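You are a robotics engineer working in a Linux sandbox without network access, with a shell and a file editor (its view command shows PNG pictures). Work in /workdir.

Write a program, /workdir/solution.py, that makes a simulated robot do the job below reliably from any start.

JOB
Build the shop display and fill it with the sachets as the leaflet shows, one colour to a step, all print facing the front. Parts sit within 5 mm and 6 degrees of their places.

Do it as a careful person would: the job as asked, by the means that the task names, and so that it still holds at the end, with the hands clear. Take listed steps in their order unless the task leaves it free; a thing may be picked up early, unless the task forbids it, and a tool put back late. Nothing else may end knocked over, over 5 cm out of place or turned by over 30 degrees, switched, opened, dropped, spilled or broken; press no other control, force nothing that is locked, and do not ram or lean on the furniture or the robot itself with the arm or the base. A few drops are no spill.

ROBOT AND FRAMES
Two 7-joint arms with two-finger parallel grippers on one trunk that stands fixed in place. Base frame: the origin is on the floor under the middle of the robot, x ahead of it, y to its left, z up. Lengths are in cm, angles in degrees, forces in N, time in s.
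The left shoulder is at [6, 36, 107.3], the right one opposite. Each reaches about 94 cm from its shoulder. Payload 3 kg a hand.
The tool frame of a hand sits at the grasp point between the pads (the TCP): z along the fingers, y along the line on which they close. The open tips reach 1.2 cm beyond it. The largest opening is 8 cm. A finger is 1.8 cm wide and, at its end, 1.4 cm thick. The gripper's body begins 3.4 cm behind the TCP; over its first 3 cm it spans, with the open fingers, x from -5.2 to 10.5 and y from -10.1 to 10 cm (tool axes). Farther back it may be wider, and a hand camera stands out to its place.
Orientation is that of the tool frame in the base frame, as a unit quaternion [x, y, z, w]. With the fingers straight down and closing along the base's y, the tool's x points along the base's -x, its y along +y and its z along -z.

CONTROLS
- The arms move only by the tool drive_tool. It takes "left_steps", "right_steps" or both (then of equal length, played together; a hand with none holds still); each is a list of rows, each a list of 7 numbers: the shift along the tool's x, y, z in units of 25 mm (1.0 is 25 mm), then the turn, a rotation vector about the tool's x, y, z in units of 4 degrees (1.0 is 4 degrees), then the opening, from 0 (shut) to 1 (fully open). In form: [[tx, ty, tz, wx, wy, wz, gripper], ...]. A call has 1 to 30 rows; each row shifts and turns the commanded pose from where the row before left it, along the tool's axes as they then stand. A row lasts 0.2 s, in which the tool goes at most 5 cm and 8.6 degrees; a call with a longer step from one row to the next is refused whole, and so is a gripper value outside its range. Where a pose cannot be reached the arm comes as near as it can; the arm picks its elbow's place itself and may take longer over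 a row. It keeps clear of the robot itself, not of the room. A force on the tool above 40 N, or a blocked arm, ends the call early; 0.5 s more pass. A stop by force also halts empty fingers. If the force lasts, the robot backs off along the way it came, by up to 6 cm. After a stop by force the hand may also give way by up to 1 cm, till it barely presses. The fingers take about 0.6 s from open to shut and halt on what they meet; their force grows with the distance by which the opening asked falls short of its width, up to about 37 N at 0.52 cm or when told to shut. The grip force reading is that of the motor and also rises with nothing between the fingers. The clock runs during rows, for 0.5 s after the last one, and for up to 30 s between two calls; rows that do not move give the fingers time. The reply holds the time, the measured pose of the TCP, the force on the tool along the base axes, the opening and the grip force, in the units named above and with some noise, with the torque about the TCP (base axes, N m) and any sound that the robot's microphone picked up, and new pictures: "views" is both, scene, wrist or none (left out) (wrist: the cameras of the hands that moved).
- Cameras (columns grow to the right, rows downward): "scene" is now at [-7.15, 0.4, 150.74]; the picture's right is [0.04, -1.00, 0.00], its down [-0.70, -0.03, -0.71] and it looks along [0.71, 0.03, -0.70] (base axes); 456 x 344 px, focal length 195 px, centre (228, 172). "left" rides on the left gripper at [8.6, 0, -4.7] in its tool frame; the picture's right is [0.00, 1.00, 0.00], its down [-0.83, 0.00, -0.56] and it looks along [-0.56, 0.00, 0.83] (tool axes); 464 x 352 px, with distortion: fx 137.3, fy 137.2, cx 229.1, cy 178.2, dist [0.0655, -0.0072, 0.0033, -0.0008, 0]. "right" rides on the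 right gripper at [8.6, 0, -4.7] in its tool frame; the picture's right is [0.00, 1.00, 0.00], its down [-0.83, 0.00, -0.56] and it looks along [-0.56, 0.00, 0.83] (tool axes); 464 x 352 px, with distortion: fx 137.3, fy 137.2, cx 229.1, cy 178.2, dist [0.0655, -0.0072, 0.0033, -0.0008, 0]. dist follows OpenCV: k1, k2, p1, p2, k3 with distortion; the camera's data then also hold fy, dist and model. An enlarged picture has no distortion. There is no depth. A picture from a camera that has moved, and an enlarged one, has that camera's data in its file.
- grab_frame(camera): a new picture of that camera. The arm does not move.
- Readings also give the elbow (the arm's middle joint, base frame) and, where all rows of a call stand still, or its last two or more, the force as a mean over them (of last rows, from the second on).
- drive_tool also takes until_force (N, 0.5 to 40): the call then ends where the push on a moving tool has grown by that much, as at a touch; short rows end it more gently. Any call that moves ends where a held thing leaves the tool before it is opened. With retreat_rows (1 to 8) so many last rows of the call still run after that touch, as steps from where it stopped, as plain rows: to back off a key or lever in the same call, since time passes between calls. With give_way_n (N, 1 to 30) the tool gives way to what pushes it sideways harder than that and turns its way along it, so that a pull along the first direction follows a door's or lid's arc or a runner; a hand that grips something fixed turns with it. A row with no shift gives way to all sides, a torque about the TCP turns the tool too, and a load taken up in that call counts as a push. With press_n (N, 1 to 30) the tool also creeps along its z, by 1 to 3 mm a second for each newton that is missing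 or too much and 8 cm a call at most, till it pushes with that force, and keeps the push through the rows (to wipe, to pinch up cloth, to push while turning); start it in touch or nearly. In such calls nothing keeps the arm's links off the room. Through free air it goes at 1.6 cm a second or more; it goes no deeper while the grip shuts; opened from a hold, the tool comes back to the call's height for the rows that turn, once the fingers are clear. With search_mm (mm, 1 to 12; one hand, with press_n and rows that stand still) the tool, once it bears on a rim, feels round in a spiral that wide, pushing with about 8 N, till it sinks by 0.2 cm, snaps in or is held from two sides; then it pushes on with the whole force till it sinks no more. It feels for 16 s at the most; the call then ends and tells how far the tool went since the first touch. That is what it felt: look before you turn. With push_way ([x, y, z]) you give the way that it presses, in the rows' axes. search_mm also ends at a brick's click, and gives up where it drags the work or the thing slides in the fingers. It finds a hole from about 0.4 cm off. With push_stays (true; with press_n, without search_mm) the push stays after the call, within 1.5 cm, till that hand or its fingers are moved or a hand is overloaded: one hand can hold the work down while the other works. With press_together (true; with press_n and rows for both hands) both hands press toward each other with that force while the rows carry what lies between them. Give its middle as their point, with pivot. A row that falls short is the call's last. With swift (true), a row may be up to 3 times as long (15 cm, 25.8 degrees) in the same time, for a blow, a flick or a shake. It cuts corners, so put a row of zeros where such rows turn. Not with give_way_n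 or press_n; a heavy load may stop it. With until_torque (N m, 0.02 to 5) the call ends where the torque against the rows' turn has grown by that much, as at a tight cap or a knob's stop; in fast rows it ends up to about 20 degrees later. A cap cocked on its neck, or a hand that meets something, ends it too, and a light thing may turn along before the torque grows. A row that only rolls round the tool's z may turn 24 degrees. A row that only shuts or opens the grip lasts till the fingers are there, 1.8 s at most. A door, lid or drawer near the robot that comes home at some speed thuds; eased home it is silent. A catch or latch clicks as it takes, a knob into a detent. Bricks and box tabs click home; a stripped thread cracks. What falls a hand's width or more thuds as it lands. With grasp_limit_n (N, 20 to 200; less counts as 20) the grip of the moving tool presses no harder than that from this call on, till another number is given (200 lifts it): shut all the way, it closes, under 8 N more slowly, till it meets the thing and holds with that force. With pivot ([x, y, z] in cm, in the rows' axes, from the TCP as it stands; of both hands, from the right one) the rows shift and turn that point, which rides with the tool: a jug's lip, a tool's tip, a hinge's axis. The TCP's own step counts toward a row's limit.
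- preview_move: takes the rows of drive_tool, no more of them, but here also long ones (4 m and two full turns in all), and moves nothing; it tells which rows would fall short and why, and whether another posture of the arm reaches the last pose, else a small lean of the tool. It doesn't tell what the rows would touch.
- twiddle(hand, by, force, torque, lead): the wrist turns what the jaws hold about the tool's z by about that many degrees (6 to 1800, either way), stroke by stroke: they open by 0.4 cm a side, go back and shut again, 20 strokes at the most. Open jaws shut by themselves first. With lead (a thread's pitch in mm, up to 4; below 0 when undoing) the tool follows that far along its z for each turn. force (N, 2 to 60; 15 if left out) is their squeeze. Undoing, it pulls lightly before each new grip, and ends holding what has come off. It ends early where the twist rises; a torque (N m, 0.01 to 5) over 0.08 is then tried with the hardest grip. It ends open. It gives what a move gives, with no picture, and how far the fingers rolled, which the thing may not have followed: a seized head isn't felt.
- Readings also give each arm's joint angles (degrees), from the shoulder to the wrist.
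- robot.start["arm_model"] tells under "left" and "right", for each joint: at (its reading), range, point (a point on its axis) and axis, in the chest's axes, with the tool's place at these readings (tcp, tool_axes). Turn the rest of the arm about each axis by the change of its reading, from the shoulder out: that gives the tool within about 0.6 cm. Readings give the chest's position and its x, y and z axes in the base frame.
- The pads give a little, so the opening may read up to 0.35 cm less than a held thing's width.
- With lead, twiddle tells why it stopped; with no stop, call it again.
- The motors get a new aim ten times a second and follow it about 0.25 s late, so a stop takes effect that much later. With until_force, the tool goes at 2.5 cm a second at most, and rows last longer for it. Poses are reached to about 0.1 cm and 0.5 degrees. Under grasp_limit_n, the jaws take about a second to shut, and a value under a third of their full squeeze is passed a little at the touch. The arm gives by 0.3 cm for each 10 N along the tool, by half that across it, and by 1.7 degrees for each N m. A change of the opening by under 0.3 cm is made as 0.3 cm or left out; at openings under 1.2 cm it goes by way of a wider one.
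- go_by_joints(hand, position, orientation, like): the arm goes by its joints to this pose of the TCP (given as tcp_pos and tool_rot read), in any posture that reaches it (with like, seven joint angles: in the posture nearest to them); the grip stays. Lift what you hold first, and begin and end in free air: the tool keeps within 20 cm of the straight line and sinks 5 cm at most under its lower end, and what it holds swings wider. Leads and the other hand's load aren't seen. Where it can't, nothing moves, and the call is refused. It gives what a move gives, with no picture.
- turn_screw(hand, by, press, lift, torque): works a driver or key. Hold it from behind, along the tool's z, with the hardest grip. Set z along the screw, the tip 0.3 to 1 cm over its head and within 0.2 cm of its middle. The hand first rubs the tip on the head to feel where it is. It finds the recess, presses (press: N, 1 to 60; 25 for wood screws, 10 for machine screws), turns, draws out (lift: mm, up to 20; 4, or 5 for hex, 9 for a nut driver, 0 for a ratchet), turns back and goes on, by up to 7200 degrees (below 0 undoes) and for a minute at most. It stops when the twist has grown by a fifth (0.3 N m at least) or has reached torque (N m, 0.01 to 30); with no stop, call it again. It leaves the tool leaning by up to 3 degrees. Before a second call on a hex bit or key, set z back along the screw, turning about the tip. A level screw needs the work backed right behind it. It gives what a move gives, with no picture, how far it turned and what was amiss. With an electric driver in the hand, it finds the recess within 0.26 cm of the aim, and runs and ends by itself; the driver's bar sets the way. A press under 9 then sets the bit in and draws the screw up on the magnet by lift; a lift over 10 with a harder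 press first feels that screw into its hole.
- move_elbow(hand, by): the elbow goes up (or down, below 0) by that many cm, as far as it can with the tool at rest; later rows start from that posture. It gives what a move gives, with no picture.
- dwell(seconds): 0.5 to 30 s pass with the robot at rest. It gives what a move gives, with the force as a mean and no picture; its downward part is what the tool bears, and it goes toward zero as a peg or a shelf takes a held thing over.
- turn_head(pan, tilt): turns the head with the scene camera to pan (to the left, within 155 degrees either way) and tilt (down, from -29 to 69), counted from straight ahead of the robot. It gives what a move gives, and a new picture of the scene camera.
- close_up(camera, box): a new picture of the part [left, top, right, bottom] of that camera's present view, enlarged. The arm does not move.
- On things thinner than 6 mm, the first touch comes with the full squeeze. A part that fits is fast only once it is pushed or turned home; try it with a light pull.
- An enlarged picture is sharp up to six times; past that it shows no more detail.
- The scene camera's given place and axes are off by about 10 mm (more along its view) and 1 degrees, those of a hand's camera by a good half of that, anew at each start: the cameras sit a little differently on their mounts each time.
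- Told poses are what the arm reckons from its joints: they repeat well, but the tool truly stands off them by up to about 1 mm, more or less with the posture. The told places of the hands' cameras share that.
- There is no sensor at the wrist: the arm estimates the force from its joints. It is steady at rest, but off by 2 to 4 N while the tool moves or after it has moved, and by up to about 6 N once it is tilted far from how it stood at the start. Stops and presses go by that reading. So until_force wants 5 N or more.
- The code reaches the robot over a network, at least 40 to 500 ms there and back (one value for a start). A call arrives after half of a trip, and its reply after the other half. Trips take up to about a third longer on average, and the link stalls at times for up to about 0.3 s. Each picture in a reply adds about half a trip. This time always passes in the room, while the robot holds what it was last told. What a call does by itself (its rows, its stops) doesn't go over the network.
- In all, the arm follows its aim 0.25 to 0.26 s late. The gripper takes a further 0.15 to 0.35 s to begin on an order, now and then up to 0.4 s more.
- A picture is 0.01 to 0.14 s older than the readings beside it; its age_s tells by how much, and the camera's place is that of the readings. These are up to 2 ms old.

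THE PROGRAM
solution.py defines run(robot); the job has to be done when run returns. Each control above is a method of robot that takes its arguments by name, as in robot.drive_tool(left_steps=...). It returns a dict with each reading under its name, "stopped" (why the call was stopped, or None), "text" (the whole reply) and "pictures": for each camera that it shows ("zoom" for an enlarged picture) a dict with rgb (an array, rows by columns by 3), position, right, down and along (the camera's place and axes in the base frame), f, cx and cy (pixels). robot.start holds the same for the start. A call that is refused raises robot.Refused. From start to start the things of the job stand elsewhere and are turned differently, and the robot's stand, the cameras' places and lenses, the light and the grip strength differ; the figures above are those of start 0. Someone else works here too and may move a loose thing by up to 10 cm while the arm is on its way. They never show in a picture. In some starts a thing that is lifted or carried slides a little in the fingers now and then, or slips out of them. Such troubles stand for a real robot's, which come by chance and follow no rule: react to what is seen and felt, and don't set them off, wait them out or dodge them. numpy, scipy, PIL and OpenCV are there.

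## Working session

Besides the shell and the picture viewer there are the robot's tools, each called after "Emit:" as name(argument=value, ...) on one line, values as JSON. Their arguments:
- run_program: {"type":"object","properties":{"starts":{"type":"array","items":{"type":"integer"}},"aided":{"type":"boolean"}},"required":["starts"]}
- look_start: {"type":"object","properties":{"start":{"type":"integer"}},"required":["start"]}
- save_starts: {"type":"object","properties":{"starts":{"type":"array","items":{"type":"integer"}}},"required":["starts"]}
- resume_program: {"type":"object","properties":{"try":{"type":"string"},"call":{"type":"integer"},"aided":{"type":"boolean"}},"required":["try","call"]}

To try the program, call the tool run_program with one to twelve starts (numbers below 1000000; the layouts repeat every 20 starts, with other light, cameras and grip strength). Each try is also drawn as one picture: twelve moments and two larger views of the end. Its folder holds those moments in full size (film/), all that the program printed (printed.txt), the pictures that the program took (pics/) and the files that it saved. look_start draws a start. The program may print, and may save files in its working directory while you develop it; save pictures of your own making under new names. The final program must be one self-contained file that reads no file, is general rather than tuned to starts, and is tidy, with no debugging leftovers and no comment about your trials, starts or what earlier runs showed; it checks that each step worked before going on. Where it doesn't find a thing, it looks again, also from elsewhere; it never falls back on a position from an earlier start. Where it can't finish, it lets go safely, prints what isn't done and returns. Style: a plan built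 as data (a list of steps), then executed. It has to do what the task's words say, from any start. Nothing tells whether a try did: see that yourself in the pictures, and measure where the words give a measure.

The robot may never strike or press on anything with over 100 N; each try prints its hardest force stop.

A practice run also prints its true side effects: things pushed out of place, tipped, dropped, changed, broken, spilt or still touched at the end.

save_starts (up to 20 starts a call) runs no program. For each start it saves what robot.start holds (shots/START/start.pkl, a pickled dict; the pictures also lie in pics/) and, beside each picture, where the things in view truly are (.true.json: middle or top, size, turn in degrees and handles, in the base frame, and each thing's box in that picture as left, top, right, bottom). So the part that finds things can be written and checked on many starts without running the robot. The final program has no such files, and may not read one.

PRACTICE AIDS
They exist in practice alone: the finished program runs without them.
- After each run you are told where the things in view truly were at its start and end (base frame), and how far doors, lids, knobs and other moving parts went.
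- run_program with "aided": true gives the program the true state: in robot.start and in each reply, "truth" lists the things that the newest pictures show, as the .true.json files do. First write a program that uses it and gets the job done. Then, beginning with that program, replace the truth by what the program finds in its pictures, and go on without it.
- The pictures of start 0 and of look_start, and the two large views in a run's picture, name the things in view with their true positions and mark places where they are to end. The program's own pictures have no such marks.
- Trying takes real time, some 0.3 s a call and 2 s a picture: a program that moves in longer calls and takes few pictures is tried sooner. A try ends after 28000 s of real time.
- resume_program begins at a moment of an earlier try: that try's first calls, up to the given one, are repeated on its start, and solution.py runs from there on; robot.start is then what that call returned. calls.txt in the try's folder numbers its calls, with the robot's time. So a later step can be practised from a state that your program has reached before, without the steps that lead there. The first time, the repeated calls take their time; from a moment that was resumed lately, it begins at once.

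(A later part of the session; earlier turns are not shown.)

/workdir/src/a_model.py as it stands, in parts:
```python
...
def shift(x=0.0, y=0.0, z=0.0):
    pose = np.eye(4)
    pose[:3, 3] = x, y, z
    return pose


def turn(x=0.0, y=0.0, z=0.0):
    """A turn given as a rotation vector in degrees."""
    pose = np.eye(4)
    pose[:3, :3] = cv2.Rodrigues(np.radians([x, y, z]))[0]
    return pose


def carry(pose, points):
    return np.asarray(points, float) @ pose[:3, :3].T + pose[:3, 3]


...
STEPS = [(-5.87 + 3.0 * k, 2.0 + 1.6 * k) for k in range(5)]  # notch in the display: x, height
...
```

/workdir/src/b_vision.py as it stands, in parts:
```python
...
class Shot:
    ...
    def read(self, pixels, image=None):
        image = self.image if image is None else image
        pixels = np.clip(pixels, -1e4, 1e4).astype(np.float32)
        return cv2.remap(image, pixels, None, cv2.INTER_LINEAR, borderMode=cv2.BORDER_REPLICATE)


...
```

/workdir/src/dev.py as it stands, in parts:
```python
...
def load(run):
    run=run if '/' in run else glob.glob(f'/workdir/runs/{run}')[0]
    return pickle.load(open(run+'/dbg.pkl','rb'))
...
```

```bash
cd /workdir && cat src/g_builder.py
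```

```text
# ---------------------------------------------------------------------------- handling things


class Builder(Finder):
    """Slides the carriers, takes up the parts and sets them into the display."""

    def slide(self, arm, carrier, place):
        """Slides the base (by fingertips set in its front slots) or the rack (by its empty holders)."""
        self.park(self.other(arm))
        for _ in range(5):
            self.locate(arm, carrier)
            way = place - carrier.pose[:3, 3]
            if np.linalg.norm(way) < 1.5:
                return
            if carrier is self.base:
                arm.opening, hold = OPEN, shift(TAG_X, 0, 1.6) @ turn(y=-28) @ shift(0.9, 0, TIP) @ DOWN
            else:
                arm.opening, hold = 7.0, shift(-5.4, -4.5, 2.9) @ turn(z=90) @ DOWN
            self.travel(arm, shift(-1, 0, 3.5) @ carrier.pose @ hold)
            if not self.follow([self.cameras.shoot(arm.name, outline(carrier))], carrier):
                continue
            touch, way = carrier.pose @ hold, place - carrier.pose[:3, 3]
            if carrier is self.base:
                arm.move(shift(z=1) @ touch, shift(z=-0.4) @ touch, step=0.3, until_force=8)
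                arm.move(*[arm.aim] * 6, shift(*way) @ arm.aim, step=0.7, press_n=10, push_way=(-arm.aim[2, :3]).tolist())
                arm.aim = arm.pose
            else:
                arm.move(shift(z=2) @ touch, touch, step=0.5, until_force=8)
                arm.set_opening(0.0)
                arm.move(shift(*way) @ arm.aim, step=0.7)
                arm.set_opening(7.0)
            for thing in self.group(carrier):
                thing.pose = shift(*way) @ thing.pose
            arm.glide(shift(-0.5, 0, 3) @ arm.aim)
        raise Trouble(f"the {carrier} does not slide")

    def draw_base_near(self):
        """Slides the base toward the robot till both hands reach its back with the fingers straight down."""
        start, best = self.base.pose, None
        self.homes.setdefault(self.base, start[:3, 3])
        beside = min(self.rails, key=lambda rail: rail.pose[1, 3])
        for angle in range(-16, 17, 2):
            way, clearances = np.zeros(3), []
            while (self.right.stretch(self.base.pose @ shift(HEADER_X, 0, 31) @ DOWN) > 68
                   or self.base.pose[0, 3] > max(beside.pose[0, 3] - 11.5, 54)):
                way += carry(turn(z=angle), (-1, 0, 0))
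                self.base.pose = shift(*way) @ start
                clearances.append(min(1.5, *(clearance(self.base, t) for t in [self.rack, self.tray] + self.rails)))
            self.base.pose = start
            rating = np.mean(clearances + [0]) + min(clearances + [9]) - 0.003 * abs(angle)
            if best is None or rating > best[0]:
                best = rating, way
        self.slide(self.left, self.base, start[:3, 3] + best[1])

    def draw_rack_near(self):
        """Slides the emptied rack toward the robot if the header in it is out of reach."""
        beyond = self.right.stretch(self.rack.pose @ self.holders[self.header][1] @ shift(z=24) @ DOWN) - 70.5
        if beyond > 0:
            self.homes.setdefault(self.rack, self.rack.pose[:3, 3])
            self.slide(self.right, self.rack, self.rack.pose[:3, 3] - (beyond + 2, 0.5, 0))

    def slide_back(self, kind):
        carrier = self.carriers[CARRIERS.index(kind)]
        if carrier in self.homes:
            self.slide(self.left if carrier is self.base else self.right, carrier, self.homes[carrier])

    # ------------------------------------------------------------------------ taking up

    def grip_in_holder(self, part):
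        """The grip for a part that stands in its holder."""
        if part.kind == "sachet":
            return self.grip_for_sachet(part)
        arm, tool, opening, width, lift = {
            "side": (self.right, shift(3.1, 0, 8.6) @ turn(y=-12) @ DOWN, 2.2, 0.6, 2.2),
            "header": (self.right, shift(z=16.8) @ turn(z=90) @ DOWN, 3.0, 0.4, 2.8),
            "tag": (self.left, shift(z=3.3) @ turn(y=-30) @ DOWN, OPEN, 7.0, 2.0)}[part.kind]
        way_in = [shift(z=4.5) @ part.pose @ tool, part.pose @ tool]
        return Grip(arm, way_in, opening, (width, width), inverse(tool), lift * part.pose[:3, 2])

    def grip_for_sachet(self, part):
        """The fingers go round the sachet's top and tip it forward as far as the header behind asks for."""
        arm, seat = self.right, self.rack.pose @ self.seats[part][1]
        entries = []
        for lean, (ahead, opening) in itertools.product((2, 7, 11, 13, 15, 17, 19, 22),
                                                        ((0, 1.9), (0.35, 1.9), (0.6, 2.3), (1.2, 3.6))):
            top = carry(part.pose, SACHET_GRIP[:3, 3] - (ahead, 0, 0))
            entry = shift(*top - seat[:3, 3]) @ seat @ turn(y=-lean) @ turn(z=90) @ DOWN
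            free = self.path_room(arm, [shift(z=z) @ entry for z in (0, 1, 4)], opening)
            entries.append((min(free, 0.45) - 0.002 * lean - 0.02 * ahead, entry, opening))
        _, entry, opening = max(entries, key=lambda each: each[0])
        for lean in np.arange(2, 16, 0.5):
            sachet = seat @ leaning(lean)
            if clearance(hand_at(sachet @ SACHET_GRIP, 0.4), self.header) > 0.05:
                break
        dlog("sachet grip", _, lean_of(entry), opening, lean)  #D
        way_in = [shift(z=4.5) @ entry, entry, sachet @ SACHET_GRIP]
        return Grip(arm, way_in, opening, (0.3, 0.3), inverse(SACHET_GRIP), 2.8 * sachet[:3, 2])

    def can_insert(self, arm, part, tool, width, place):
        """Whether a hand that holds a part in this way gets it to its place."""
        pose = self.goal(place) @ tool
        if lean_of(pose) > 45 or max(arm.strain(pose), arm.strain(shift(z=8) @ pose)) > 1:
            return False
        others = [thing for thing in self.scene if thing is not part and thing.kind != "sachet"]
        return all(room(hand_at(shift(z=z) @ pose, min(width + 1, OPEN)), others) > 0.15 for z in (0, 4)) and all(
            clearance(hand_at(pose, width + 1), sachet) > -0.5 for sachet in self.sachets if sachet in self.seats)

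    def grip_loose(self, part, place):
        """The best grip for a part that lies about: one that inserts it, or else one to hand it over from."""
        pinches = pinches_of(part)
        useful = {arm: [p for p in pinches if self.can_insert(arm, part, p.tool, p.width, place)] for arm in self.arms}
        options = []
        for pinch in pinches:
            toward_upright = np.sign((part.pose @ pinch.tool)[2, 1])
            for skew in (0, 15, 30, 42, 52) if pinch.width < 1 else (0,):
                pose = part.pose @ pinch.skewed(skew * toward_upright)
                if lean_of(pose) < 100:
                    cost = pinch.cost + (lean_of(pose) / 60) ** 2 + (skew / 30) ** 2
                    options.append((cost, pinch, skew, pose))
        found = []
        for cost, pinch, skew, pose in sorted(options, key=lambda option: option[0]):
            if len(found) >= 8 and cost > sorted(each[0] for each in found)[7]:
                break
            back = -(part.pose @ pinch.tool)[:3, 2]
            way = [shift(*distance * back) @ pose for distance in (0, 1, 2.5, 4.5)]
            for arm in self.arms:
                strain = max(arm.strain(way[0]), arm.strain(way[-1]))
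                if strain > 1:
                    continue
                openings = [min(pinch.span(skew) + slack, OPEN) for slack in (1.6, 0.8)]
                above = [shift(z=z) @ way[-1] for z in (3, 7, 12)]
                free, opening = max((self.path_room(arm, way + above, opening), opening) for opening in openings)
                if free < 0.04:
                    continue
                handovers = 0 if pinch in useful[arm] else 1 if any(
                    hands_apart(pinch.tool, pinch.width, p.tool, p.width) for p in useful[self.other(arm)][:40]) else 2
                grip = Grip(arm, [way[-1], way[0]], opening, (pinch.width, pinch.span(skew)), inverse(pinch.tool))
                found.append((cost + 2.5 * handovers + 3 * max(0.5 - free, 0) + 0.3 * strain ** 4, grip))
                grip.note = (handovers, skew, pinch.depth, round(free, 2), round(strain, 2))  #D
        for cost, grip in sorted(found, key=lambda each: each[0])[:20]:
            if grip.arm.can_follow(self.route(grip.arm, grip.way_in[0]) + grip.way_in[1:]):
                dlog("grip", part, grip.arm.name, cost, grip.note, ps(inverse(grip.in_hand)), lean_of(grip.way_in[0]), grip.opening)  #D
                return grip
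        raise Trouble(f"no hand gets hold of the {part} as it lies")

    def look_at_part(self, arm, part):
        """Makes sure from close by that a part is still there."""
        shots = [self.cameras.shoot(arm.name, outline(part), 6.0 if part in self.seats else 3.0)]
        if part in self.seats:
            there = self.follow(shots, self.seats[part][0]) and support(shots, part, self.scene) > 0.3
        else:
            fit(shots, [part], [Play([part], 0.4 * FLAT, shift(*part.centre))], self.scene, (0.35, 0.15, 0.08))
            there = evidence(shots, part, self.scene) > -3
        dlog("look", part, there, support(shots, part, self.scene), evidence(shots, part, self.scene), dtruth(part))  #D
        dsnap("look")  #D
        if not there and part not in self.seats:
            raise Lost(part, "is not where it was")
        if not there:
            self.locate(arm, self.seats[part][0])

    def way_out(self, arm):
        """The shift that frees a loose part best from what it lies among."""
        across = arm.pose[:3, 1]
        options = []
        ways = (np.array([0, 0, 1.0]), unit((0, 0, 1) - across[2] * across), -arm.pose[:3, 2])
        for way, length in itertools.product(ways, (2.5, 5.5, 10)):
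            moves = [way * each for each in np.arange(1, length + 0.1, 1.5)] + [way * length + (0, 0, z) for z in (2, 5, 9)]
            cramp = sum(max(0.3 - self.path_room(arm, [shift(*move) @ arm.pose]), 0) for move in moves)
            options.append((cramp + 0.01 * length - 0.05 * way[2], way * length))
        return min(options, key=lambda option: option[0])[1]

    def pick(self, part, place):
        """Takes up a part. Returns the arm that holds it, and whether it is sure how the part sits in the hand."""
        seated = part in self.seats
        grip = self.grip_in_holder(part) if seated else self.grip_loose(part, place)
        arm, planned = grip.arm, part.pose
        plain = seated or (part.kind == "rail" and part.pose[2, 2] > 0.9)
        if plain and np.linalg.norm(part.centre - self.base.centre) > 14:
            self.watch(self.other(arm))
        else:
            self.park(self.other(arm))
        arm.opening = grip.opening
        self.travel(arm, grip.way_in[0])
        self.look_at_part(arm, part)
        if seated:
            grip = self.grip_in_holder(part)
        else:
            grip.way_in = [part.pose @ inverse(planned) @ pose for pose in grip.way_in]
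        arm.opening = grip.opening
        if gap(arm.pose, grip.way_in[0])[0] > 3:
            self.travel(arm, grip.way_in[0])
        arm.glide(grip.way_in[0])
        arm.move(*grip.way_in[1:], step=0.5, angle=3, until_force=9)
        arrived = gap(arm.pose, grip.way_in[-1])[0] < 0.5
        if arrived:
            arm.set_opening(0.0)
        if not arrived or not max(grip.widths[0] - 0.4, 0.1) < arm.width < grip.widths[1] + 0.25:
            arm.set_opening(grip.opening)
            arm.move(*grip.way_in[-2::-1], step=1.0)
            arm.glide(shift(z=5) @ arm.aim)
            if not seated:
                raise Lost(part, "was not caught by the fingers")
            self.locate(arm, self.seats[part][0])
            raise Trouble(f"the {part} was not caught by the fingers")
        self.seats.pop(part, None)
        arm.held, arm.in_hand = part, grip.in_hand
        arm.stands_at(arm.pose)
        arm.move(shift(*(grip.way_out if seated else self.way_out(arm))) @ arm.aim, step=0.5)
        return arm, plain

    def fit_load(self, arm, shots, reach):
        """Finds how the held part has slid and turned between the pads."""
        if reach:
            seek(shots, Play([arm.held], (0.5 * reach, 0, 0.5 * reach, 0, 6 * reach, 0), arm.pose), self.scene, 2.5 * reach)
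        fit(shots, [arm.held], [Play([arm.held], (0.3, 0, 0.3, 0, 3, 0), arm.pose)], self.scene, (0.35, 0.15, 0.08))
        return evidence(shots, arm.held, self.scene), inverse(arm.pose) @ arm.held.pose

    def inspect(self, arm):
        """Shows both faces of the held part to the other hand's camera, to learn how it sits and where its print is."""
        part, other = arm.held, self.other(arm)
        ratings = np.zeros(len(part.flips()))
        self.park(other)
        for yaw in (-30, -190):
            self.hover(arm, shift(56, 8 * arm.side, TABLE + 22) @ turn(z=yaw * arm.side) @ DOWN)
            self.view(other, part.centre, 70 * arm.side, 62, 36, 22)
            shots = [self.cameras.shoot(each.name, outline(part), 3) for each in self.arms]
            results = []
            for flip in part.flips():
                part.pose = arm.pose @ arm.in_hand @ flip
                rating, in_hand = self.fit_load(arm, shots, 1.5)
                results.append((rating, in_hand @ inverse(flip)))
            ratings += [rating for rating, _ in results]
            arm.in_hand = max(results, key=lambda result: result[0])[1]
            arm.stands_at(arm.pose)
            dlog("inspect", part, ratings, ps(inverse(arm.in_hand)), dtruth(part))  #D
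            dsnap("inspect")  #D
        arm.in_hand = arm.in_hand @ part.flips()[ratings.argmax() if ratings.max() > ratings[0] + 4 else 0]
        arm.stands_at(arm.pose)

    def meeting(self, giver, tool):
        """A pose for the giving hand at which the other hand reaches the part with its tool placed so."""
        taker, to_taker = self.other(giver), giver.in_hand @ tool
        options = []
        for rotation in Rotation.random(1500, random_state=0).as_rotvec(degrees=True):
            pose = shift(54, 0, TABLE + 22) @ turn(*rotation) @ shift(*-to_taker[:3, 3] / 2)
            pair = (giver, pose), (taker, pose @ to_taker)
            if max(lean_of(each) for _, each in pair) < 100:
                crossing = sum(arm.side * each[1, 2] for arm, each in pair)
                options.append((max(arm.strain(each) for arm, each in pair) + 0.25 * crossing, pose))
        for _, pose in sorted(options, key=lambda option: option[0])[:6]:
            for rise in range(0, 24, 2):
                giving = shift(z=rise) @ pose
                taking = [giving @ to_taker @ shift(z=-back) for back in (7, 0)]
                others = [thing for thing in self.scene if thing is not giver.held]
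                if self.path_room(giver, [giving]) > 2 and all(room(hand_at(each, OPEN), others) > 2 for each in taking):
                    break
            aside = shift(y=10 * taker.side) @ taking[0]
            if giver.can_follow(self.route(giver, giving)) and taker.can_follow(self.route(taker, aside) + taking):
                return giving
        return None

    def hand_over(self, giver, place):
        """Passes the held part to the other hand: in a grip that inserts it, or else in one that leaves room for that."""
        part, taker = giver.held, self.other(giver)
        self.park(taker)
        pinches = [pinch for pinch in pinches_of(part) if pinch.depth > 1]
        useful = {arm: [p for p in pinches if self.can_insert(arm, part, p.tool, p.width, place)] for arm in self.arms}
        passing = (pinch for pinch in pinches
                   if any(hands_apart(pinch.tool, pinch.width, p.tool, p.width) for p in useful[giver][:5]))
        possible = (pinch for pinch in itertools.chain(useful[taker], passing)
                    if hands_apart(inverse(giver.in_hand), giver.width, pinch.tool, pinch.width))
        for pinch in itertools.islice(possible, 12):
            giving = self.meeting(giver, pinch.tool)
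            if giving is not None:
                break
        else:
            raise Trouble(f"the {part} cannot be passed to the other hand")
        dlog("handover", part, pinch in useful[taker], ps(pinch.tool), ps(giving), lean_of(giving), lean_of(giving @ giver.in_hand @ pinch.tool))  #D
        self.travel(giver, giving)
        taker.opening = min(pinch.width + 2, OPEN)
        self.travel(taker, shift(y=10 * taker.side) @ part.pose @ pinch.tool @ shift(z=-7))
        taker.glide(part.pose @ pinch.tool @ shift(z=-7), step=1.5)
        giver.in_hand = self.fit_load(giver, [self.cameras.shoot(arm.name, outline(part)) for arm in self.arms], 0)[1]
        dsnap("handover")  #D
        target = part.pose @ pinch.tool
        taker.glide(target @ shift(z=-5), step=1.0)
        taker.move(target, target, step=0.5, until_force=10)
        if gap(taker.pose, target)[0] < 0.5:
            taker.set_opening(0.0)
        if max(pinch.width - 0.4, 0.1) < taker.width < pinch.width + 0.25:
            taker.held, taker.in_hand, giver.held = part, inverse(pinch.tool), None
        leaving = giver if taker.held else taker
        leaving.set_opening(min(leaving.width + 2, OPEN))
        leaving.move(leaving.aim @ shift(z=-6), shift(y=10 * leaving.side) @ leaving.aim @ shift(z=-8), step=1.0)
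        self.park(leaving)
        if giver.held:
            raise Trouble(f"the {taker.name} hand did not get hold of the {part}")
        return taker

    # ------------------------------------------------------------------------ setting in

    def look_at_display(self, arm, part):
        """Fits the display and a part, held over it or just let go, to pictures from both hands."""
        watcher = self.other(arm)
        shots = [self.cameras.shoot(watcher.name, outline(part, self.base), 1.0),
                 self.cameras.shoot(arm.name, np.r_[outline(part), [part.pose[:3, 3] - (0, 0, 3)]], 3.0)]
        if not self.follow(shots[:1], self.base):
            self.locate(watcher, self.base)
            raise Trouble("the display was not where it had been")
        self.fit_display(arm, part, shots)
        dsnap("display", part=self.scene.index(part))  #D
        return shots

    def fit_display(self, arm, part, shots):
        """The part is fitted from where it is expected and from the best of a wider search; the better one counts."""
        group, results = self.group(self.base), []
        spread, frame = (IN_HAND, arm.pose) if arm.held else (np.array(SEATED[part.kind]), part.pose)
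        expected = part.pose
        plays = [Play(group, 0.3 * FLAT)] + [Play([each], SEATED[each.kind]) for each in group[1:]]
        plays += [ShotPlay([shot], [size] * 3 + [0.1] * 3) for shot, size in zip(shots, (0.15, 0.03))]
        fit(shots, group, plays, self.scene, (0.3, 0.1))
        for reach in (0, 2):
            part.pose = expected
            if reach:
                seek(shots, Play([part], reach * spread, frame), self.scene, 2.5)
            fit(shots, [part], [Play([part], spread, frame)], self.scene, (0.2, 0.1) if reach else (0.4, 0.2, 0.1))
            results.append((evidence(shots, part, self.scene) - 2 * reach, part.pose))
        part.pose = max(results, key=lambda result: result[0])[1]
        fit(shots, group + [part], plays + [Play([part], spread, frame)], self.scene)
        dlog("inhand" if arm.held else "let go", ps(inverse(expected) @ part.pose), [round(r[0]) for r in results], [round(support([s], part, self.scene), 2) for s in shots], dtruth(part), dtruth(self.base))  #D
        if arm.held:
            arm.in_hand = inverse(arm.pose) @ part.pose

    def insert(self, arm, place):
        """Sets the held part into its slot and lets go of it."""
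        part = arm.held
        above = shift(z=DEPTH[part.kind] + 1.3)
        self.watch(self.other(arm))
        self.travel(arm, self.goal(place) @ above @ inverse(arm.in_hand))
        for wiggle in (0, 0.12, 0.2, 0.3, 0.4):
            self.look_at_display(arm, np.r_[outline(part), carry(self.goal(place), [(0, 0, 0)])])
            goal, to_tool = self.goal(place), inverse(arm.in_hand)
            way = [goal @ pose @ to_tool for pose in way_into_slot(part.kind, wiggle)]
            arm.move(way[0], way[0], step=0.3, angle=2)
            foot = arm.in_hand[:3, 3]
            error = shift(*np.clip(carry(way[0], foot) - carry(arm.pose, foot), -0.2, 0.2) * 0.7)
            free = arm.move(*(error @ pose for pose in way[1:]), step=0.15, angle=1.2, until_force=9 + 8 * wiggle)
            dlog("entry", part, wiggle, free, DEPTH[part.kind] - part.pose[2, 3] + goal[2, 3], error[:3, 3], arm.force)  #D
            if free or part.pose[2, 3] - goal[2, 3] < DEPTH[part.kind] - 0.5:
                arm.move(error @ goal @ shift(z=0.05) @ to_tool, step=0.3, until_force=10)
                dlog("seat", ps(inverse(goal) @ part.pose), arm.force)  #D
                if part.pose[2, 3] - goal[2, 3] < 0.4:
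                    break
            arm.move(shift(z=(goal @ above)[2, 3] - part.pose[2, 3]) @ arm.aim, step=0.5)
            arm.glide(goal @ above @ to_tool)
        else:
            raise Trouble(f"the {part} does not go into its slot")
        arm.held = None
        arm.set_opening(min(arm.width + 1.1, OPEN))
        part.pose = goal
        arm.move(shift(z=3) @ arm.aim, step=1.0)
        arm.opening = max(arm.opening, 3.0)
        arm.glide(arm.drawn_in(shift(z=4) @ arm.aim, 71))
        shots = self.look_at_display(arm, outline(part))
        fit(shots, [part], [Play([part], SEATED[part.kind])], self.scene, (0.5, 0.25, 0.1))
        dlog("placed", place, support(shots, part, self.scene), ps(inverse(self.goal(place)) @ part.pose), dtruth(part))  #D
        if support(shots, part, self.scene) < 0.5:
            raise Lost(part, "does not show in its place")

    def next_part(self, kind, colour):
        """Of the parts of this sort, the one that lies on top and nearest to the display."""
        stock = [p for p in self.parts if p.kind == kind and p.colour == colour and p not in self.built.values()]

        def order(part):
            lifted = Thing(kind, shift(z=1.5) @ part.pose, colour)
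            covered = any(clearance(lifted, other) < -0.2 for other in stock if other is not part)
            return part in self.seats, covered, abs(part.centre[1] - self.base.centre[1])

        return min(stock, key=order)

    def install(self, place, colour=None):
        """Brings a part to a place of the display, from wherever it is by now."""
        arm, sure = next((arm for arm in self.arms if arm.held), None), False
        part = arm.held if arm else self.next_part(place[0], colour)
        if arm or not self.sits_at(part, self.goal(place)):
            if not arm:
                arm, sure = self.pick(part, place)
            if not sure:
                self.inspect(arm)
            for _ in range(3):
                if not (sure and part in self.holders or self.can_insert(arm, part, inverse(arm.in_hand), arm.width, place)):
                    arm = self.hand_over(arm, place)
            self.insert(arm, place)
        self.built[place] = part
        self.seats[part] = self.base, inverse(self.base.pose) @ self.goal(place)

    def clear_hands(self):
        for arm in self.arms:
            self.park(arm)

    def carry_out(self, action, arguments):
        """Does one step of the plan, trying anew after each mishap. Returns whether it got done."""
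        for _ in range(8):
            try:
                for part in list(self.lost):
                    self.search(part)
                action(self, *arguments)
                return True
            except (Trouble, self.robot.Refused) as trouble:
                print(f"Trying again: {trouble}.")
                dlog("TROUBLE", trouble)  #D
                if isinstance(trouble, Lost):
                    self.lost[trouble.part], trouble.part.pose = trouble.part.pose, None
                dsnap("trouble")  #D
        return False
```

```bash
cd /workdir && cat src/h_plan.py src/z_debug.py src/dev.py build.py ed.py lg.sh cp.sh ends.py show.py
```

```text
# ---------------------------------------------------------------------------- the plan

HANDS = {1: "left", -1: "right"}
PLAN = [
    ("find the base, the rack and the tray", Builder.survey, ()),
    ("calibrate the left camera", Builder.calibrate, ("left",)),
    ("calibrate the head camera", Builder.calibrate_head, ()),
    ("find the rails and the tags", Builder.read_tray, ()),
    ("calibrate the right camera", Builder.calibrate, ("right",)),
    ("tell the sachets' colours", Builder.read_rack, ()),
    ("draw the base within reach", Builder.draw_base_near, ()),
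    *[(f"set in the {HANDS[side]} side", Builder.install, (("side", side),)) for side in HANDS],
    *[(f"set in rail {step + 1}", Builder.install, (("rail", step),)) for step in range(len(STEPS))],
    *[(f"set in the {HANDS[side]} {colour} sachet", Builder.install, (("sachet", step, side), colour))
      for step, colour in enumerate(STEP_COLOURS) for side in HANDS],
    ("draw the header within reach", Builder.draw_rack_near, ()),
    ("set in the header", Builder.install, (("header",),)),
    ("slide the rack back", Builder.slide_back, ("rack",)),
    ("slide the display back", Builder.slide_back, ("base",)),
    ("set in the price tag", Builder.install, (("tag", 1), "black")),
    ("set in the steeping tag", Builder.install, (("tag", -1), "white")),
    ("take the hands clear", Builder.clear_hands, ()),
]


def run(robot):
    builder = Builder(robot)
    for number, (_, action, arguments) in enumerate(PLAN):
        if dskip(number): continue  #D
        if not builder.carry_out(action, arguments):
            print("Not done:", "; ".join(name for name, _, _ in PLAN[number:]))
            return
    print("The display is built and filled.")


import sys as _sys, pickle as _pk, time as _tm, traceback as _tb
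np.set_printoptions(precision=2, suppress=True, linewidth=250, legacy='1.25')
_D = dict(log=None, t=0, shots=[], new=[], snaps=[], truth={}, job=None, n=0)
def ps(T): return np.r_[T[:3, 3], turn_of(T)]
def dlog(*a):
    if _D['log'] is None: _D['log'] = open('log.txt', 'w')
    print(f"[{_D['t']:.0f} c{_D['n']} s{len(_D['snaps'])}]", *[round(x, 2) if isinstance(x, float) else x for x in a], file=_D['log'], flush=True)
def dmove(arm, aim, reply, options):
    extra = {k: v for k, v in reply.items() if not k.startswith(('left_', 'right_', 'chest', 'head', 'stopped')) and 'joints allow' not in k and k not in ('t', 'text', 'pictures', 'truth', 'stopped')}
    dlog('  mv', arm.name[0], aim[:3, 3], 'err', arm.pose[:3, 3] - aim[:3, 3], round(gap(aim, arm.pose)[1], 1), 'F', arm.force, 'w', arm.width, 'q', arm.joints.astype(int), *(['STOP', reply['stopped'].split(';')[0][11:150].replace('the force on the tool changed by as much as was asked', 'touch')] if reply['stopped'] else []), *(['EXTRA', extra] if extra else []))
def djob(job): _D['job'] = job
def dshot(shot, reply):
    shot.number = len(_D['shots']); _D['new'].append(shot)
    _D['shots'].append(dict(camera=shot.camera, pic={k: v for k, v in reply['pictures']['zoom'].items() if k != 'rgb'}, robot=[(p.pose, p.boxes) for p in shot.robot_parts],
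                            jpg=cv2.imencode('.jpg', shot.rgb, [cv2.IMWRITE_JPEG_QUALITY, 96, cv2.IMWRITE_JPEG_SAMPLING_FACTOR, cv2.IMWRITE_JPEG_SAMPLING_FACTOR_444])[1]))
    if 'truth' in reply:
        if _D.get('tt') != _D['t']: _D['truth'] = {}
        _D['tt'] = _D['t']
        _D['truth'].update({tuple(t['centre']): t for t in reply['truth']})
def dtruth(part):
    l = [t for t in _D['truth'].values() if part.kind in t['name']]
    if not l or part.pose is None: return ''
    t = min(l, key=lambda t: np.linalg.norm(part.centre - t['centre']))
    return f"<{part.kind} est-true {part.centre - t['centre']} yaw {t['yaw']} tilt {t['tilt']}>"
def dsnap(tag, **more):
    j = _D['job']; ix = {t: i for i, t in enumerate(j.scene)}
    _D['snaps'].append(dict(more, step=_D.get('step'), lost={ix[p]: T for p, T in j.lost.items()}, homes={ix[p]: T for p, T in j.homes.items()}, keep=[(k.pose, k.boxes) for k in j.keep_out], aims={a.name: a.aim for a in j.arms}, lens=dict(j.cameras.lenses['scene'], rgb=None), tag=tag, t=_D['t'], call=_D['n'], shots=[(s.number, s.slack) for s in _D['new']], mounts=dict(j.cameras.mounts), truth=list(_D['truth'].values()),
        things=[(t.kind, t.colour, None if t.pose is None else t.pose.copy()) for t in j.scene], seats={ix[p]: (ix[c], T) for p, (c, T) in j.seats.items()}, built={k: ix[p] for k, p in j.built.items()},
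        arms={a.name: (a.pose, a.width, ix.get(a.held), a.in_hand, a.opening) for a in (j.left, j.right)}))
    _D['new'] = []
def dskip(number):
    if _D.get('resume') and number == 0:
        j = _D['job']; s = _D['resume']; sc = j.scene
        for t, (kind, colour, pose) in zip(sc, s['things']): t.dress(colour); t.pose = pose
        j.seats = {sc[p]: (sc[c], T) for p, (c, T) in s['seats'].items()}; j.built = {k: sc[p] for k, p in s['built'].items()}
        j.lost = {sc[p]: T for p, T in s['lost'].items()}; j.homes = {sc[p]: T for p, T in s['homes'].items()}
        j.keep_out = [Thing('obstacle', p, boxes=[(b, 'white') for b in bs]) for p, bs in s['keep']]
        j.cameras.mounts.update(s['mounts']); j.cameras.lenses['scene'] = dict(s['lens'], rgb=j.cameras.lenses['scene']['rgb'])
        for k, v in s.get('extra', {}).items(): setattr(j, k, v)
        for a in j.arms:
            _, _, h, a.in_hand, a.opening = s['arms'][a.name]; a.held = None if h is None else sc[h]; a.aim = s['aims'][a.name]
            a.read(j.robot.drive_tool(**{a.name + '_steps': a.rows([a.aim])}))
    if _D.get('resume') and number < _D['resume']['step']: return True
    if number > _D.get('last', 99): return True
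    _D['step'] = number; dlog('STEP', number, PLAN[number][0]); dsnap('step')
class _Robot:
    def __init__(s, r): s._r = r; s.start = _D.get('start') or r.start; s.Refused = r.Refused
    def __getattr__(s, n):
        def f(**k):
            _D['n'] += 1
            r = getattr(s._r, n)(**k)
            _D['t'] = r.get('t', _D['t']); return r
        return f
_run = run
def run(robot):
    t0 = _tm.time()
    try: _run(_Robot(robot))
    except BaseException:
        dlog('CRASH', ' < '.join(f'{f.name}:{f.lineno}' for f in _tb.extract_tb(_sys.exc_info()[2])[::-1]), repr(_sys.exc_info()[1])); print(_tb.format_exc()[-90:])
    finally:
        dlog('END real', _tm.time() - t0, 'cpu', _tm.process_time())
        try:
            j = _D['job']; j.cameras.shoot('scene', np.r_[outline(j.base), carry(j.base.pose, [(9, 0, 28)])], 2); j.overview(); dsnap('end')
        except BaseException: pass
        _pk.dump(dict(shots=_D['shots'], snaps=_D['snaps'], start=_D.get('start') or robot.start), open('dbg.pkl', 'wb'))
import pickle,time,sys
import glob
for _f in sorted(glob.glob('/workdir/src/[a-y]_*.py')): exec(compile(open(_f).read(),_f,'exec'))
np.set_printoptions(precision=2,suppress=True,linewidth=160)
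def draw(shot,things,scene,k=2):
    im=cv2.resize(shot.rgb[...,::-1].copy(),None,fx=k,fy=k,interpolation=cv2.INTER_CUBIC)
    for e in scanned_edges([shot],[t for t in things if t.pose is not None],scene,.3):
        w=.8+.07*e.scale; o,s=e.nearest(np.zeros(len(e)),w)
        for p,a,oo,ss,ww in zip(e.pixels,e.along,o,s,w):
            c=(0,255,0) if abs(oo)<1.3*ww and ss>.3 else (255,0,255)
            q=(p+.5)*k-.5
            cv2.line(im,tuple(((q-a*2.5)*16).astype(int)),tuple(((q+a*2.5)*16).astype(int)),c,1,cv2.LINE_AA,4)
    return im
def sheet(ims,cols,name='/workdir/pics/m.png'):
    h=max(i.shape[0] for i in ims);w=max(i.shape[1] for i in ims)
    M=np.zeros((h*((len(ims)+cols-1)//cols),w*cols,3),'u1')
    for n,i in enumerate(ims): M[n//cols*h:n//cols*h+i.shape[0],n%cols*w:n%cols*w+i.shape[1]]=i
    cv2.imwrite(name,M)
def ps(T): return np.r_[T[:3,3],turn_of(T)]
def faces(shots,thing,scene,extra=()):
    """least-squares offset of each box face"""
    rows={};A=[];b=[];W=[]
    for th in (thing,*extra):
      for e in scanned_edges(shots,[th],scene,.6):
        o,s=e.nearest(np.zeros(len(e)),.2*e.scale); J=e.slope(th.pose)[:,:3]; L=carry(inverse(th.pose),e.points)
        for i in range(len(e)):
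            if s[i]<.4: continue
            A.append({rows.setdefault((k,round(L[i,k],2)),len(rows)):J[i,k]/e.scale[i] for k in range(3) if k!=e.axes[i]}); b.append(o[i]/e.scale[i]); W.append(e.weight[i])
    M=np.zeros((len(A),len(rows)))
    for i,a in enumerate(A):
        for j,v in a.items(): M[i,j]=v
    b=np.array(b);x=np.zeros(len(rows))
    for c in (.3,.2,.1,.07,.05,.05):
        w=np.array(W)/(1+((b-M@x)/c)**2); x=np.linalg.solve(M.T@(w[:,None]*M)+.5*np.eye(len(x)),M.T@(w*b))
    n=(w[:,None]*M**2).sum(0)
    print(thing,' '.join(f"{'xyz'[k]}{v:g}:{x[j]:+.2f}" for (k,v),j in sorted(rows.items()) if n[j]>1.5))
def fingers(tool,w):
    return [Thing('obstacle',tool,boxes=[box(1.3,(s*(w/2-.3),s*(w/2+1.7)),(-1.5,1.5),'robot') for s in (1,-1)]+[box(1.4,(s*(w/2),s*(w/2+3)),(-4,-1),'robot') for s in (1,-1)]+[box(3.2,10.2,(-12,-3.3),'robot')])]
def load(run):
    run=run if '/' in run else glob.glob(f'/workdir/runs/{run}')[0]
    return pickle.load(open(run+'/dbg.pkl','rb'))
def snap(D,k):
    s=D['snaps'][k]; mounts=dict(s['mounts']); shots=[]
    scene=[Thing(kind,pose,col) for kind,col,pose in s['things']]
    for n,slack in s['shots']:
        d=D['shots'][n]; sh=Shot(dict(d['pic'],rgb=cv2.imdecode(d['jpg'],1)),d['camera'],mounts,[Thing('obstacle',p,boxes=[(b,'robot') for b in bs]) for p,bs in d['robot']]); sh.slack=slack; shots.append(sh)
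    return shots,scene
def dlog(*a): print(*[round(x,2) if isinstance(x,float) else x for x in a])
def djob(j): pass
def dsnap(*a,**k): pass
def dtruth(p): return ''
class Mock:
    Refused=KeyError
    def __init__(s,start): s.start=start
    def preview_move(s,**k): return {}
def restore(D,k):
    """a Builder on a mock robot, in the state of snap k"""
    s=D['snaps'][k]; j=Builder(Mock(D.get('start') or pickle.load(open('/workdir/shots/0/start.pkl','rb')))); sc=j.scene
    for t,(kind,colour,pose) in zip(sc,s['things']): t.dress(colour); t.pose=pose
    j.seats={sc[p]:(sc[c],T) for p,(c,T) in s['seats'].items()}; j.built={k:sc[p] for k,p in s['built'].items()}
    j.lost={sc[p]:T for p,T in s.get('lost',{}).items()}; j.cameras.mounts.update(s['mounts'])
    j.keep_out=[Thing('obstacle',p,boxes=[(b,'white') for b in bs]) for p,bs in s.get('keep',[])]
    for a in j.arms:
        a.pose,a.width,h,a.in_hand,a.opening=s['arms'][a.name]; a.held=None if h is None else sc[h]; a.aim=a.pose
    return j
def rectify(shot,pose,o,u,v,w,h,ppc):
    """picture of the plane through o spanned by u (right), v (down) in the frame pose; ticks each cm"""
    U,V=np.meshgrid((np.arange(int(w*ppc))+.5)/ppc,(np.arange(int(h*ppc))+.5)/ppc)
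    P=np.array(o,float)+U[...,None]*np.array(u,float)+V[...,None]*np.array(v,float)
    im=shot.read(shot.project(carry(pose,P))[0],shot.rgb)[...,::-1].copy()
    for k in range(int(w)+1): im[:6,min(int(k*ppc),im.shape[1]-1)]=(0,255,0)
    for k in range(int(h)+1): im[min(int(k*ppc),im.shape[0]-1),:6]=(0,255,0)
    return im
"""build.py dev|final [extra.py] [resume=RUN:SNAP] [last=STEP]: joins src/[a-y]_*.py into solution.py (#D lines and z_debug only in dev)"""
import sys,glob,pickle,base64,zlib
mode=sys.argv[1]; opt=dict(a.split('=') for a in sys.argv[2:] if '=' in a)
s=''.join(open(f).read() for f in sorted(glob.glob('/workdir/src/[a-y]_*.py')))
for f in sys.argv[2:]:
    if '=' not in f: s+='\n'+open(f).read()
if mode=='dev': s+=open('/workdir/src/z_debug.py').read()
else: s=''.join(l for l in s.splitlines(True) if not l.rstrip().endswith('#D'))
if 'resume' in opt:
    r,k=opt['resume'].split(':'); D=pickle.load(open(f'/workdir/runs/{r}/dbg.pkl','rb')); sn=D['snaps'][int(k)]; st=dict(D['start'])
    st['pictures']={c:dict(p,rgb=p['rgb']*0) for c,p in st['pictures'].items()}
    s+=f"import base64 as _b, zlib as _z\n_D['resume'], _D['start'] = _pk.loads(_z.decompress(_b.b64decode({base64.b64encode(zlib.compress(pickle.dumps((sn,st))))!r})))\n_D['n'] = {sn['call']}\n"
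    print('resume',r,'call',sn['call'],sn['tag'],'step',sn['step'])
if 'last' in opt: s+=f"_D['last'] = {opt['last']}\n"
compile(s,'solution.py','exec'); open('/workdir/solution.py','w').write(s); print(len(s.splitlines()),'lines')
def sub(f,*pairs):
    f='/workdir/src/'+f; s=open(f).read()
    for a,b in zip(pairs[::2],pairs[1::2]):
        assert s.count(a)==1,(f,s.count(a),a[:70]); s=s.replace(a,b)
    open(f,'w').write(s)
def redef(f,name,new):
    """replace the def (function or method) called name"""
    import re
    f='/workdir/src/'+f; s=open(f).read(); ms=list(re.finditer(r'^( *)def '+name+r'\(',s,re.M)); assert len(ms)==1,(name,len(ms)); m=ms[0]
    e=re.compile(r'\n+(?= {0,%d}\S)|\n*\Z'%len(m[1])).search(s,m.end())
    new=new.strip('\n')
    open(f,'w').write(s[:m.start()]+new+s[e.start():] if new else s[:m.start()]+s[e.end():])
#!/bin/bash
# lg.sh RUN PATTERN before after [width] [nth] : lines round the nth match, compacted
n=$(grep -E '^\[' runs/$1/log.txt | grep -nE "$2" | sed -n "${6:-1}p" | cut -d: -f1)
grep -E '^\[' runs/$1/log.txt | sed -n "$((n-$3>0?n-$3:1)),$((n+$4))p" | ./cp.sh ${5:-200}
#!/bin/bash
sed -E 's/ +/ /g; s/\[ /[/g; s/ \]/]/g; s/array//g; s/(^|[^0-9])0\./\1./g; s/ est-true//g; s/\(?(left|right) hand\)?: //; s/ q \[[-0-9 ]*\]//; s/^\[[0-9]+ /[/' | cut -c1-${1:-200}
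exec(open('/workdir/src/dev.py').read())
ims=[]
for r in sys.argv[3:]:
    r,*k=r.split(':'); D=load(r); shots,scene=snap(D,int(k[0]) if k else -1); ims.append(draw(shots[int(k[1]) if k else -1],scene if len(k)>2 else [],scene,float(sys.argv[2])))
sheet(ims,int(sys.argv[1]))
"""show.py RUN cols scale snap... : overlays (prefix r = raw; N:i = only shot i) -> pics/m.png"""
exec(open('/workdir/src/dev.py').read())
D=load(sys.argv[1]); ims=[]; k=float(sys.argv[3])
for a in sys.argv[4:]:
    raw=a[0]=='r'; a=a.lstrip('r').split(':'); shots,scene=snap(D,int(a[0]))
    for s in (shots if len(a)==1 else [shots[int(a[1])]]): ims.append(draw(s,[] if raw else scene,scene,k))
sheet(ims,int(sys.argv[2]))
```

```bash
cd /workdir && ls runs/017_start1/ && for s in 1 8 18; do echo == $s; grep -E "placed \('sachet" runs/017_start$s/log.txt | ./cp.sh 220 | sed -E 's/.*placed//' ; done; grep -hE "entry .*sachet" runs/017_start*/log.txt | awk '{print $7,$8}' | sort | uniq -c; grep -hE "entry (rail|side|header)" runs/017_start*/log.txt | awk '{print $5,$6,$7}' | sort | uniq -c
```

```text
calls.txt
dbg.pkl
film
film.png
log.txt
pics
printed.txt
solution.py
== 1
 ('sachet', 0, 1) .93 [.05 -.13 . . -2.7 -.03] <sachet [.13 -.01 .] yaw -87.0 tilt 3>
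 ('sachet', 0, -1) .0 [.06 -.2 . . . -.07] <sachet [-.22 -.34 .01] yaw -87.0 tilt 3>
 ('sachet', 1, 1) .34 [.1 -.15 -. -. -3.27 -.09] <sachet [-.44 -.07 .] yaw -87.0 tilt 2>
 ('sachet', 1, -1) .85 [.09 -.21 -. -. -3.67 -.09] <sachet [.03 -.2 -.] yaw -87.0 tilt 4>
 ('sachet', 2, 1) .87 [.09 -.09 -. -. -3.17 -.05] <sachet [.03 -.04 .] yaw -87.0 tilt 3>
 ('sachet', 2, -1) .98 [.09 -.17 . . 1.58 -.07] <sachet [-.02 -.02 .01] yaw -87.0 tilt 2>
 ('sachet', 3, 1) .98 [.1 -.1 . .01 -2.64 -.04] <sachet [.12 .05 .01] yaw -87.0 tilt 3>
 ('sachet', 3, -1) 1.0 [.1 -.13 -. . -1.79 -.02] <sachet [.12 .08 .01] yaw -87.0 tilt 2>
 ('sachet', 4, 1) .98 [.05 -.14 -. -. -2.16 -.12] <sachet [3.18 .14 1.61] yaw -87.0 tilt 3>
 ('sachet', 4, -1) .74 [.02 -.14 -. . -1.17 .05] <sachet [3.19 .27 1.61] yaw -87.0 tilt 2>
== 8
 ('sachet', 0, 1) .9 [-.09 -.02 . . -.32 -.15] <sachet [-.08 .03 -.09] yaw -90.0 tilt 0>
 ('sachet', 0, -1) .73 [-.1 -.06 . -. -1.99 -.28] <sachet [.03 .02 -.09] yaw -90.0 tilt 2>
 ('sachet', 1, 1) .4 [-.12 -.03 -. -. -.67 -.1] <sachet [-.43 -.02 .01] yaw -90.0 tilt 4>
 ('sachet', 1, -1) .91 [-.13 -.12 . .01 3.08 -.28] <sachet [-.03 -.1 -.09] yaw -90.0 tilt 3>
 ('sachet', 2, 1) .87 [-.1 -.03 -. . -2.37 -.1] <sachet [.02 .03 .01] yaw -90.0 tilt 3>
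 ('sachet', 2, -1) .86 [-.11 -.02 . . .3 -.25] <sachet [.11 -.02 -.09] yaw -90.0 tilt 1>
 ('sachet', 3, 1) .85 [-.1 -.02 .01 .01 4.93 -.09] <sachet [.09 . -.] yaw -90.0 tilt 3>
 ('sachet', 3, -1) .82 [-.11 -.01 .01 .01 5.28 -.19] <sachet [.08 .12 -.11] yaw -90.0 tilt 3>
 ('sachet', 4, 1) .69 [-.14 .08 .01 .01 4.97 -.09] <sachet [3.07 -.09 1.6] yaw -90.0 tilt 4>
 ('sachet', 4, -1) .53 [-.14 .02 .01 .01 3.8 -.19] <sachet [2.91 .07 1.51] yaw -90.0 tilt 4>
== 18
 ('sachet', 0, 1) .42 [.08 .01 -. -. -1.9 .1] <sachet [-.17 .11 .] yaw -90.0 tilt 0>
 ('sachet', 0, -1) .9 [.07 -.06 -. . -2.88 .06] <sachet [.02 -.19 .] yaw -90.0 tilt 3>
 ('sachet', 1, 1) .6 [.13 .04 . . 1.43 .03] <sachet [.41 -.01 .01] yaw -90.0 tilt 3>
 ('sachet', 1, -1) .68 [.12 -.02 . -. 1.64 .14] <sachet [.04 -.17 .01] yaw -90.0 tilt 1>
 ('sachet', 2, 1) .68 [.14 -.02 -. .01 -4.15 .11] <sachet [.08 .08 -.] yaw -90.0 tilt 4>
 ('sachet', 2, -1) .84 [.11 -.05 . . -2.08 .1] <sachet [.12 -.06 .01] yaw -90.0 tilt 3>
 ('sachet', 3, 1) .93 [.12 .01 -. . -2.93 .07] <sachet [.13 -.08 .] yaw -90.0 tilt 4>
 ('sachet', 3, -1) .79 [.13 .06 -. . -1.48 .12] <sachet [.12 .16 .01] yaw -90.0 tilt 3>
 ('sachet', 4, 1) .75 [.1 -.04 -. . -1.73 -.02] <sachet [3.28 -.12 1.61] yaw -90.0 tilt 6>
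 ('sachet', 4, -1) .7 [.07 .02 -. . -1.52 .12] <sachet [3.12 -.02 1.61] yaw -90.0 tilt 3>
      7 0 False
     46 0 True
      7 0.12 False
      7 0.2 False
      7 0.3 False
      3 0.4 False
      4 0.4 True
     16 header 0 True
      1 header 0.12 True
     36 rail 0 True
      1 rail 0.12 True
      1 rail 0.2 True
     13 side 0 True
      2 side 0.12 True
```

```bash
cd /workdir && cat > t1.py <<'E'
exec(open('/workdir/src/dev.py').read())
for r in sys.argv[1:]:
    D=load(r); hist={}
    for k,s in enumerate(D['snaps']):
        b=[t for t in s['truth'] if 'base' in t['name']]
        for t in s['truth']:
            if 'sachet' in t['name'] and b:
                B=shift(*b[0]['centre'])@turn(z=b[0]['yaw']); p=carry(inverse(s['things'][0][2]),t['centre'])
                if abs(p[1])<6 and abs(p[0])<9:
                    row=int(round((p[0]+5.87)/3))
                    if abs(p[2]-(1.2+STEPS[row][1]+5.2))<.3: hist.setdefault((row,int(np.sign(p[1]))),[]).append((k,t['tilt'],round(p[0]-STEPS[row][0],2)))
    for key,h in sorted(hist.items()):
        print(r,key,[h[i] for i in range(len(h)) if i==0 or h[i][1]!=h[i-1][1]],h[-1][0])
print(D['snaps'][20]['truth'][0])
E
OMP_NUM_THREADS=1 python3 t1.py 017_start1 017_start8 017_start18 | sed 's/np.float64//g'
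```

```text
017_start1 (0, -1) [(51, 3, (0.28)), (114, 4, (0.31))] 144
017_start1 (0, 1) [(47, 3, (-0.33)), (51, 4, (-0.3)), (79, 5, (-0.38)), (135, 6, (-0.41))] 144
017_start1 (1, -1) [(63, 4, (-0.21)), (107, 5, (-0.31))] 144
017_start1 (1, 1) [(57, 2, (0.31)), (142, 3, (0.37))] 144
017_start1 (2, -1) [(71, 2, (0.3))] 144
017_start1 (2, 1) [(67, 3, (-0.17)), (111, 4, (-0.18))] 144
017_start1 (3, -1) [(79, 2, (-0.21)), (92, 3, (-0.24))] 144
017_start1 (3, 1) [(75, 3, (-0.27)), (118, 4, (-0.25))] 144
017_start8 (0, -1) [(54, 2, (-0.29)), (134, 3, (-0.29))] 146
017_start8 (0, 1) [(50, 0, (-0.02))] 146
017_start8 (1, -1) [(64, 3, (0.2)), (130, 4, (0.21))] 146
017_start8 (1, 1) [(58, 4, (0.3)), (64, 6, (0.38))] 146
017_start8 (2, -1) [(74, 1, (-0.19)), (78, 0, (-0.09))] 146
017_start8 (2, 1) [(69, 3, (-0.3)), (74, 4, (-0.31)), (130, 5, (-0.41))] 146
017_start8 (3, -1) [(82, 3, (0.31)), (90, 4, (0.31))] 146
017_start8 (3, 1) [(78, 3, (0.3)), (82, 4, (0.3)), (130, 5, (0.29))] 146
017_start18 (0, -1) [(54, 3, (-0.21))] 107
017_start18 (0, 1) [(48, 0, (0.05)), (54, 6, (-0.39))] 107
017_start18 (1, -1) [(62, 1, (0.22))] 107
017_start18 (1, 1) [(58, 3, (-0.17)), (62, 4, (-0.17))] 107
017_start18 (2, -1) [(70, 3, (-0.17))] 107
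017_start18 (2, 1) [(66, 4, (-0.27)), (70, 5, (-0.25))] 107
017_start18 (3, -1) [(78, 3, (-0.07))] 107
017_start18 (3, 1) [(74, 4, (-0.24)), (78, 6, (-0.24))] 107
{'name': 'display base', 'centre': [65.6, -6.9, 73.0], 'size': [23.6, 23.5, 2.0], 'yaw': -90.0, 'tilt': 0, 'foot_top_z': [72.0, 74.0]}
```

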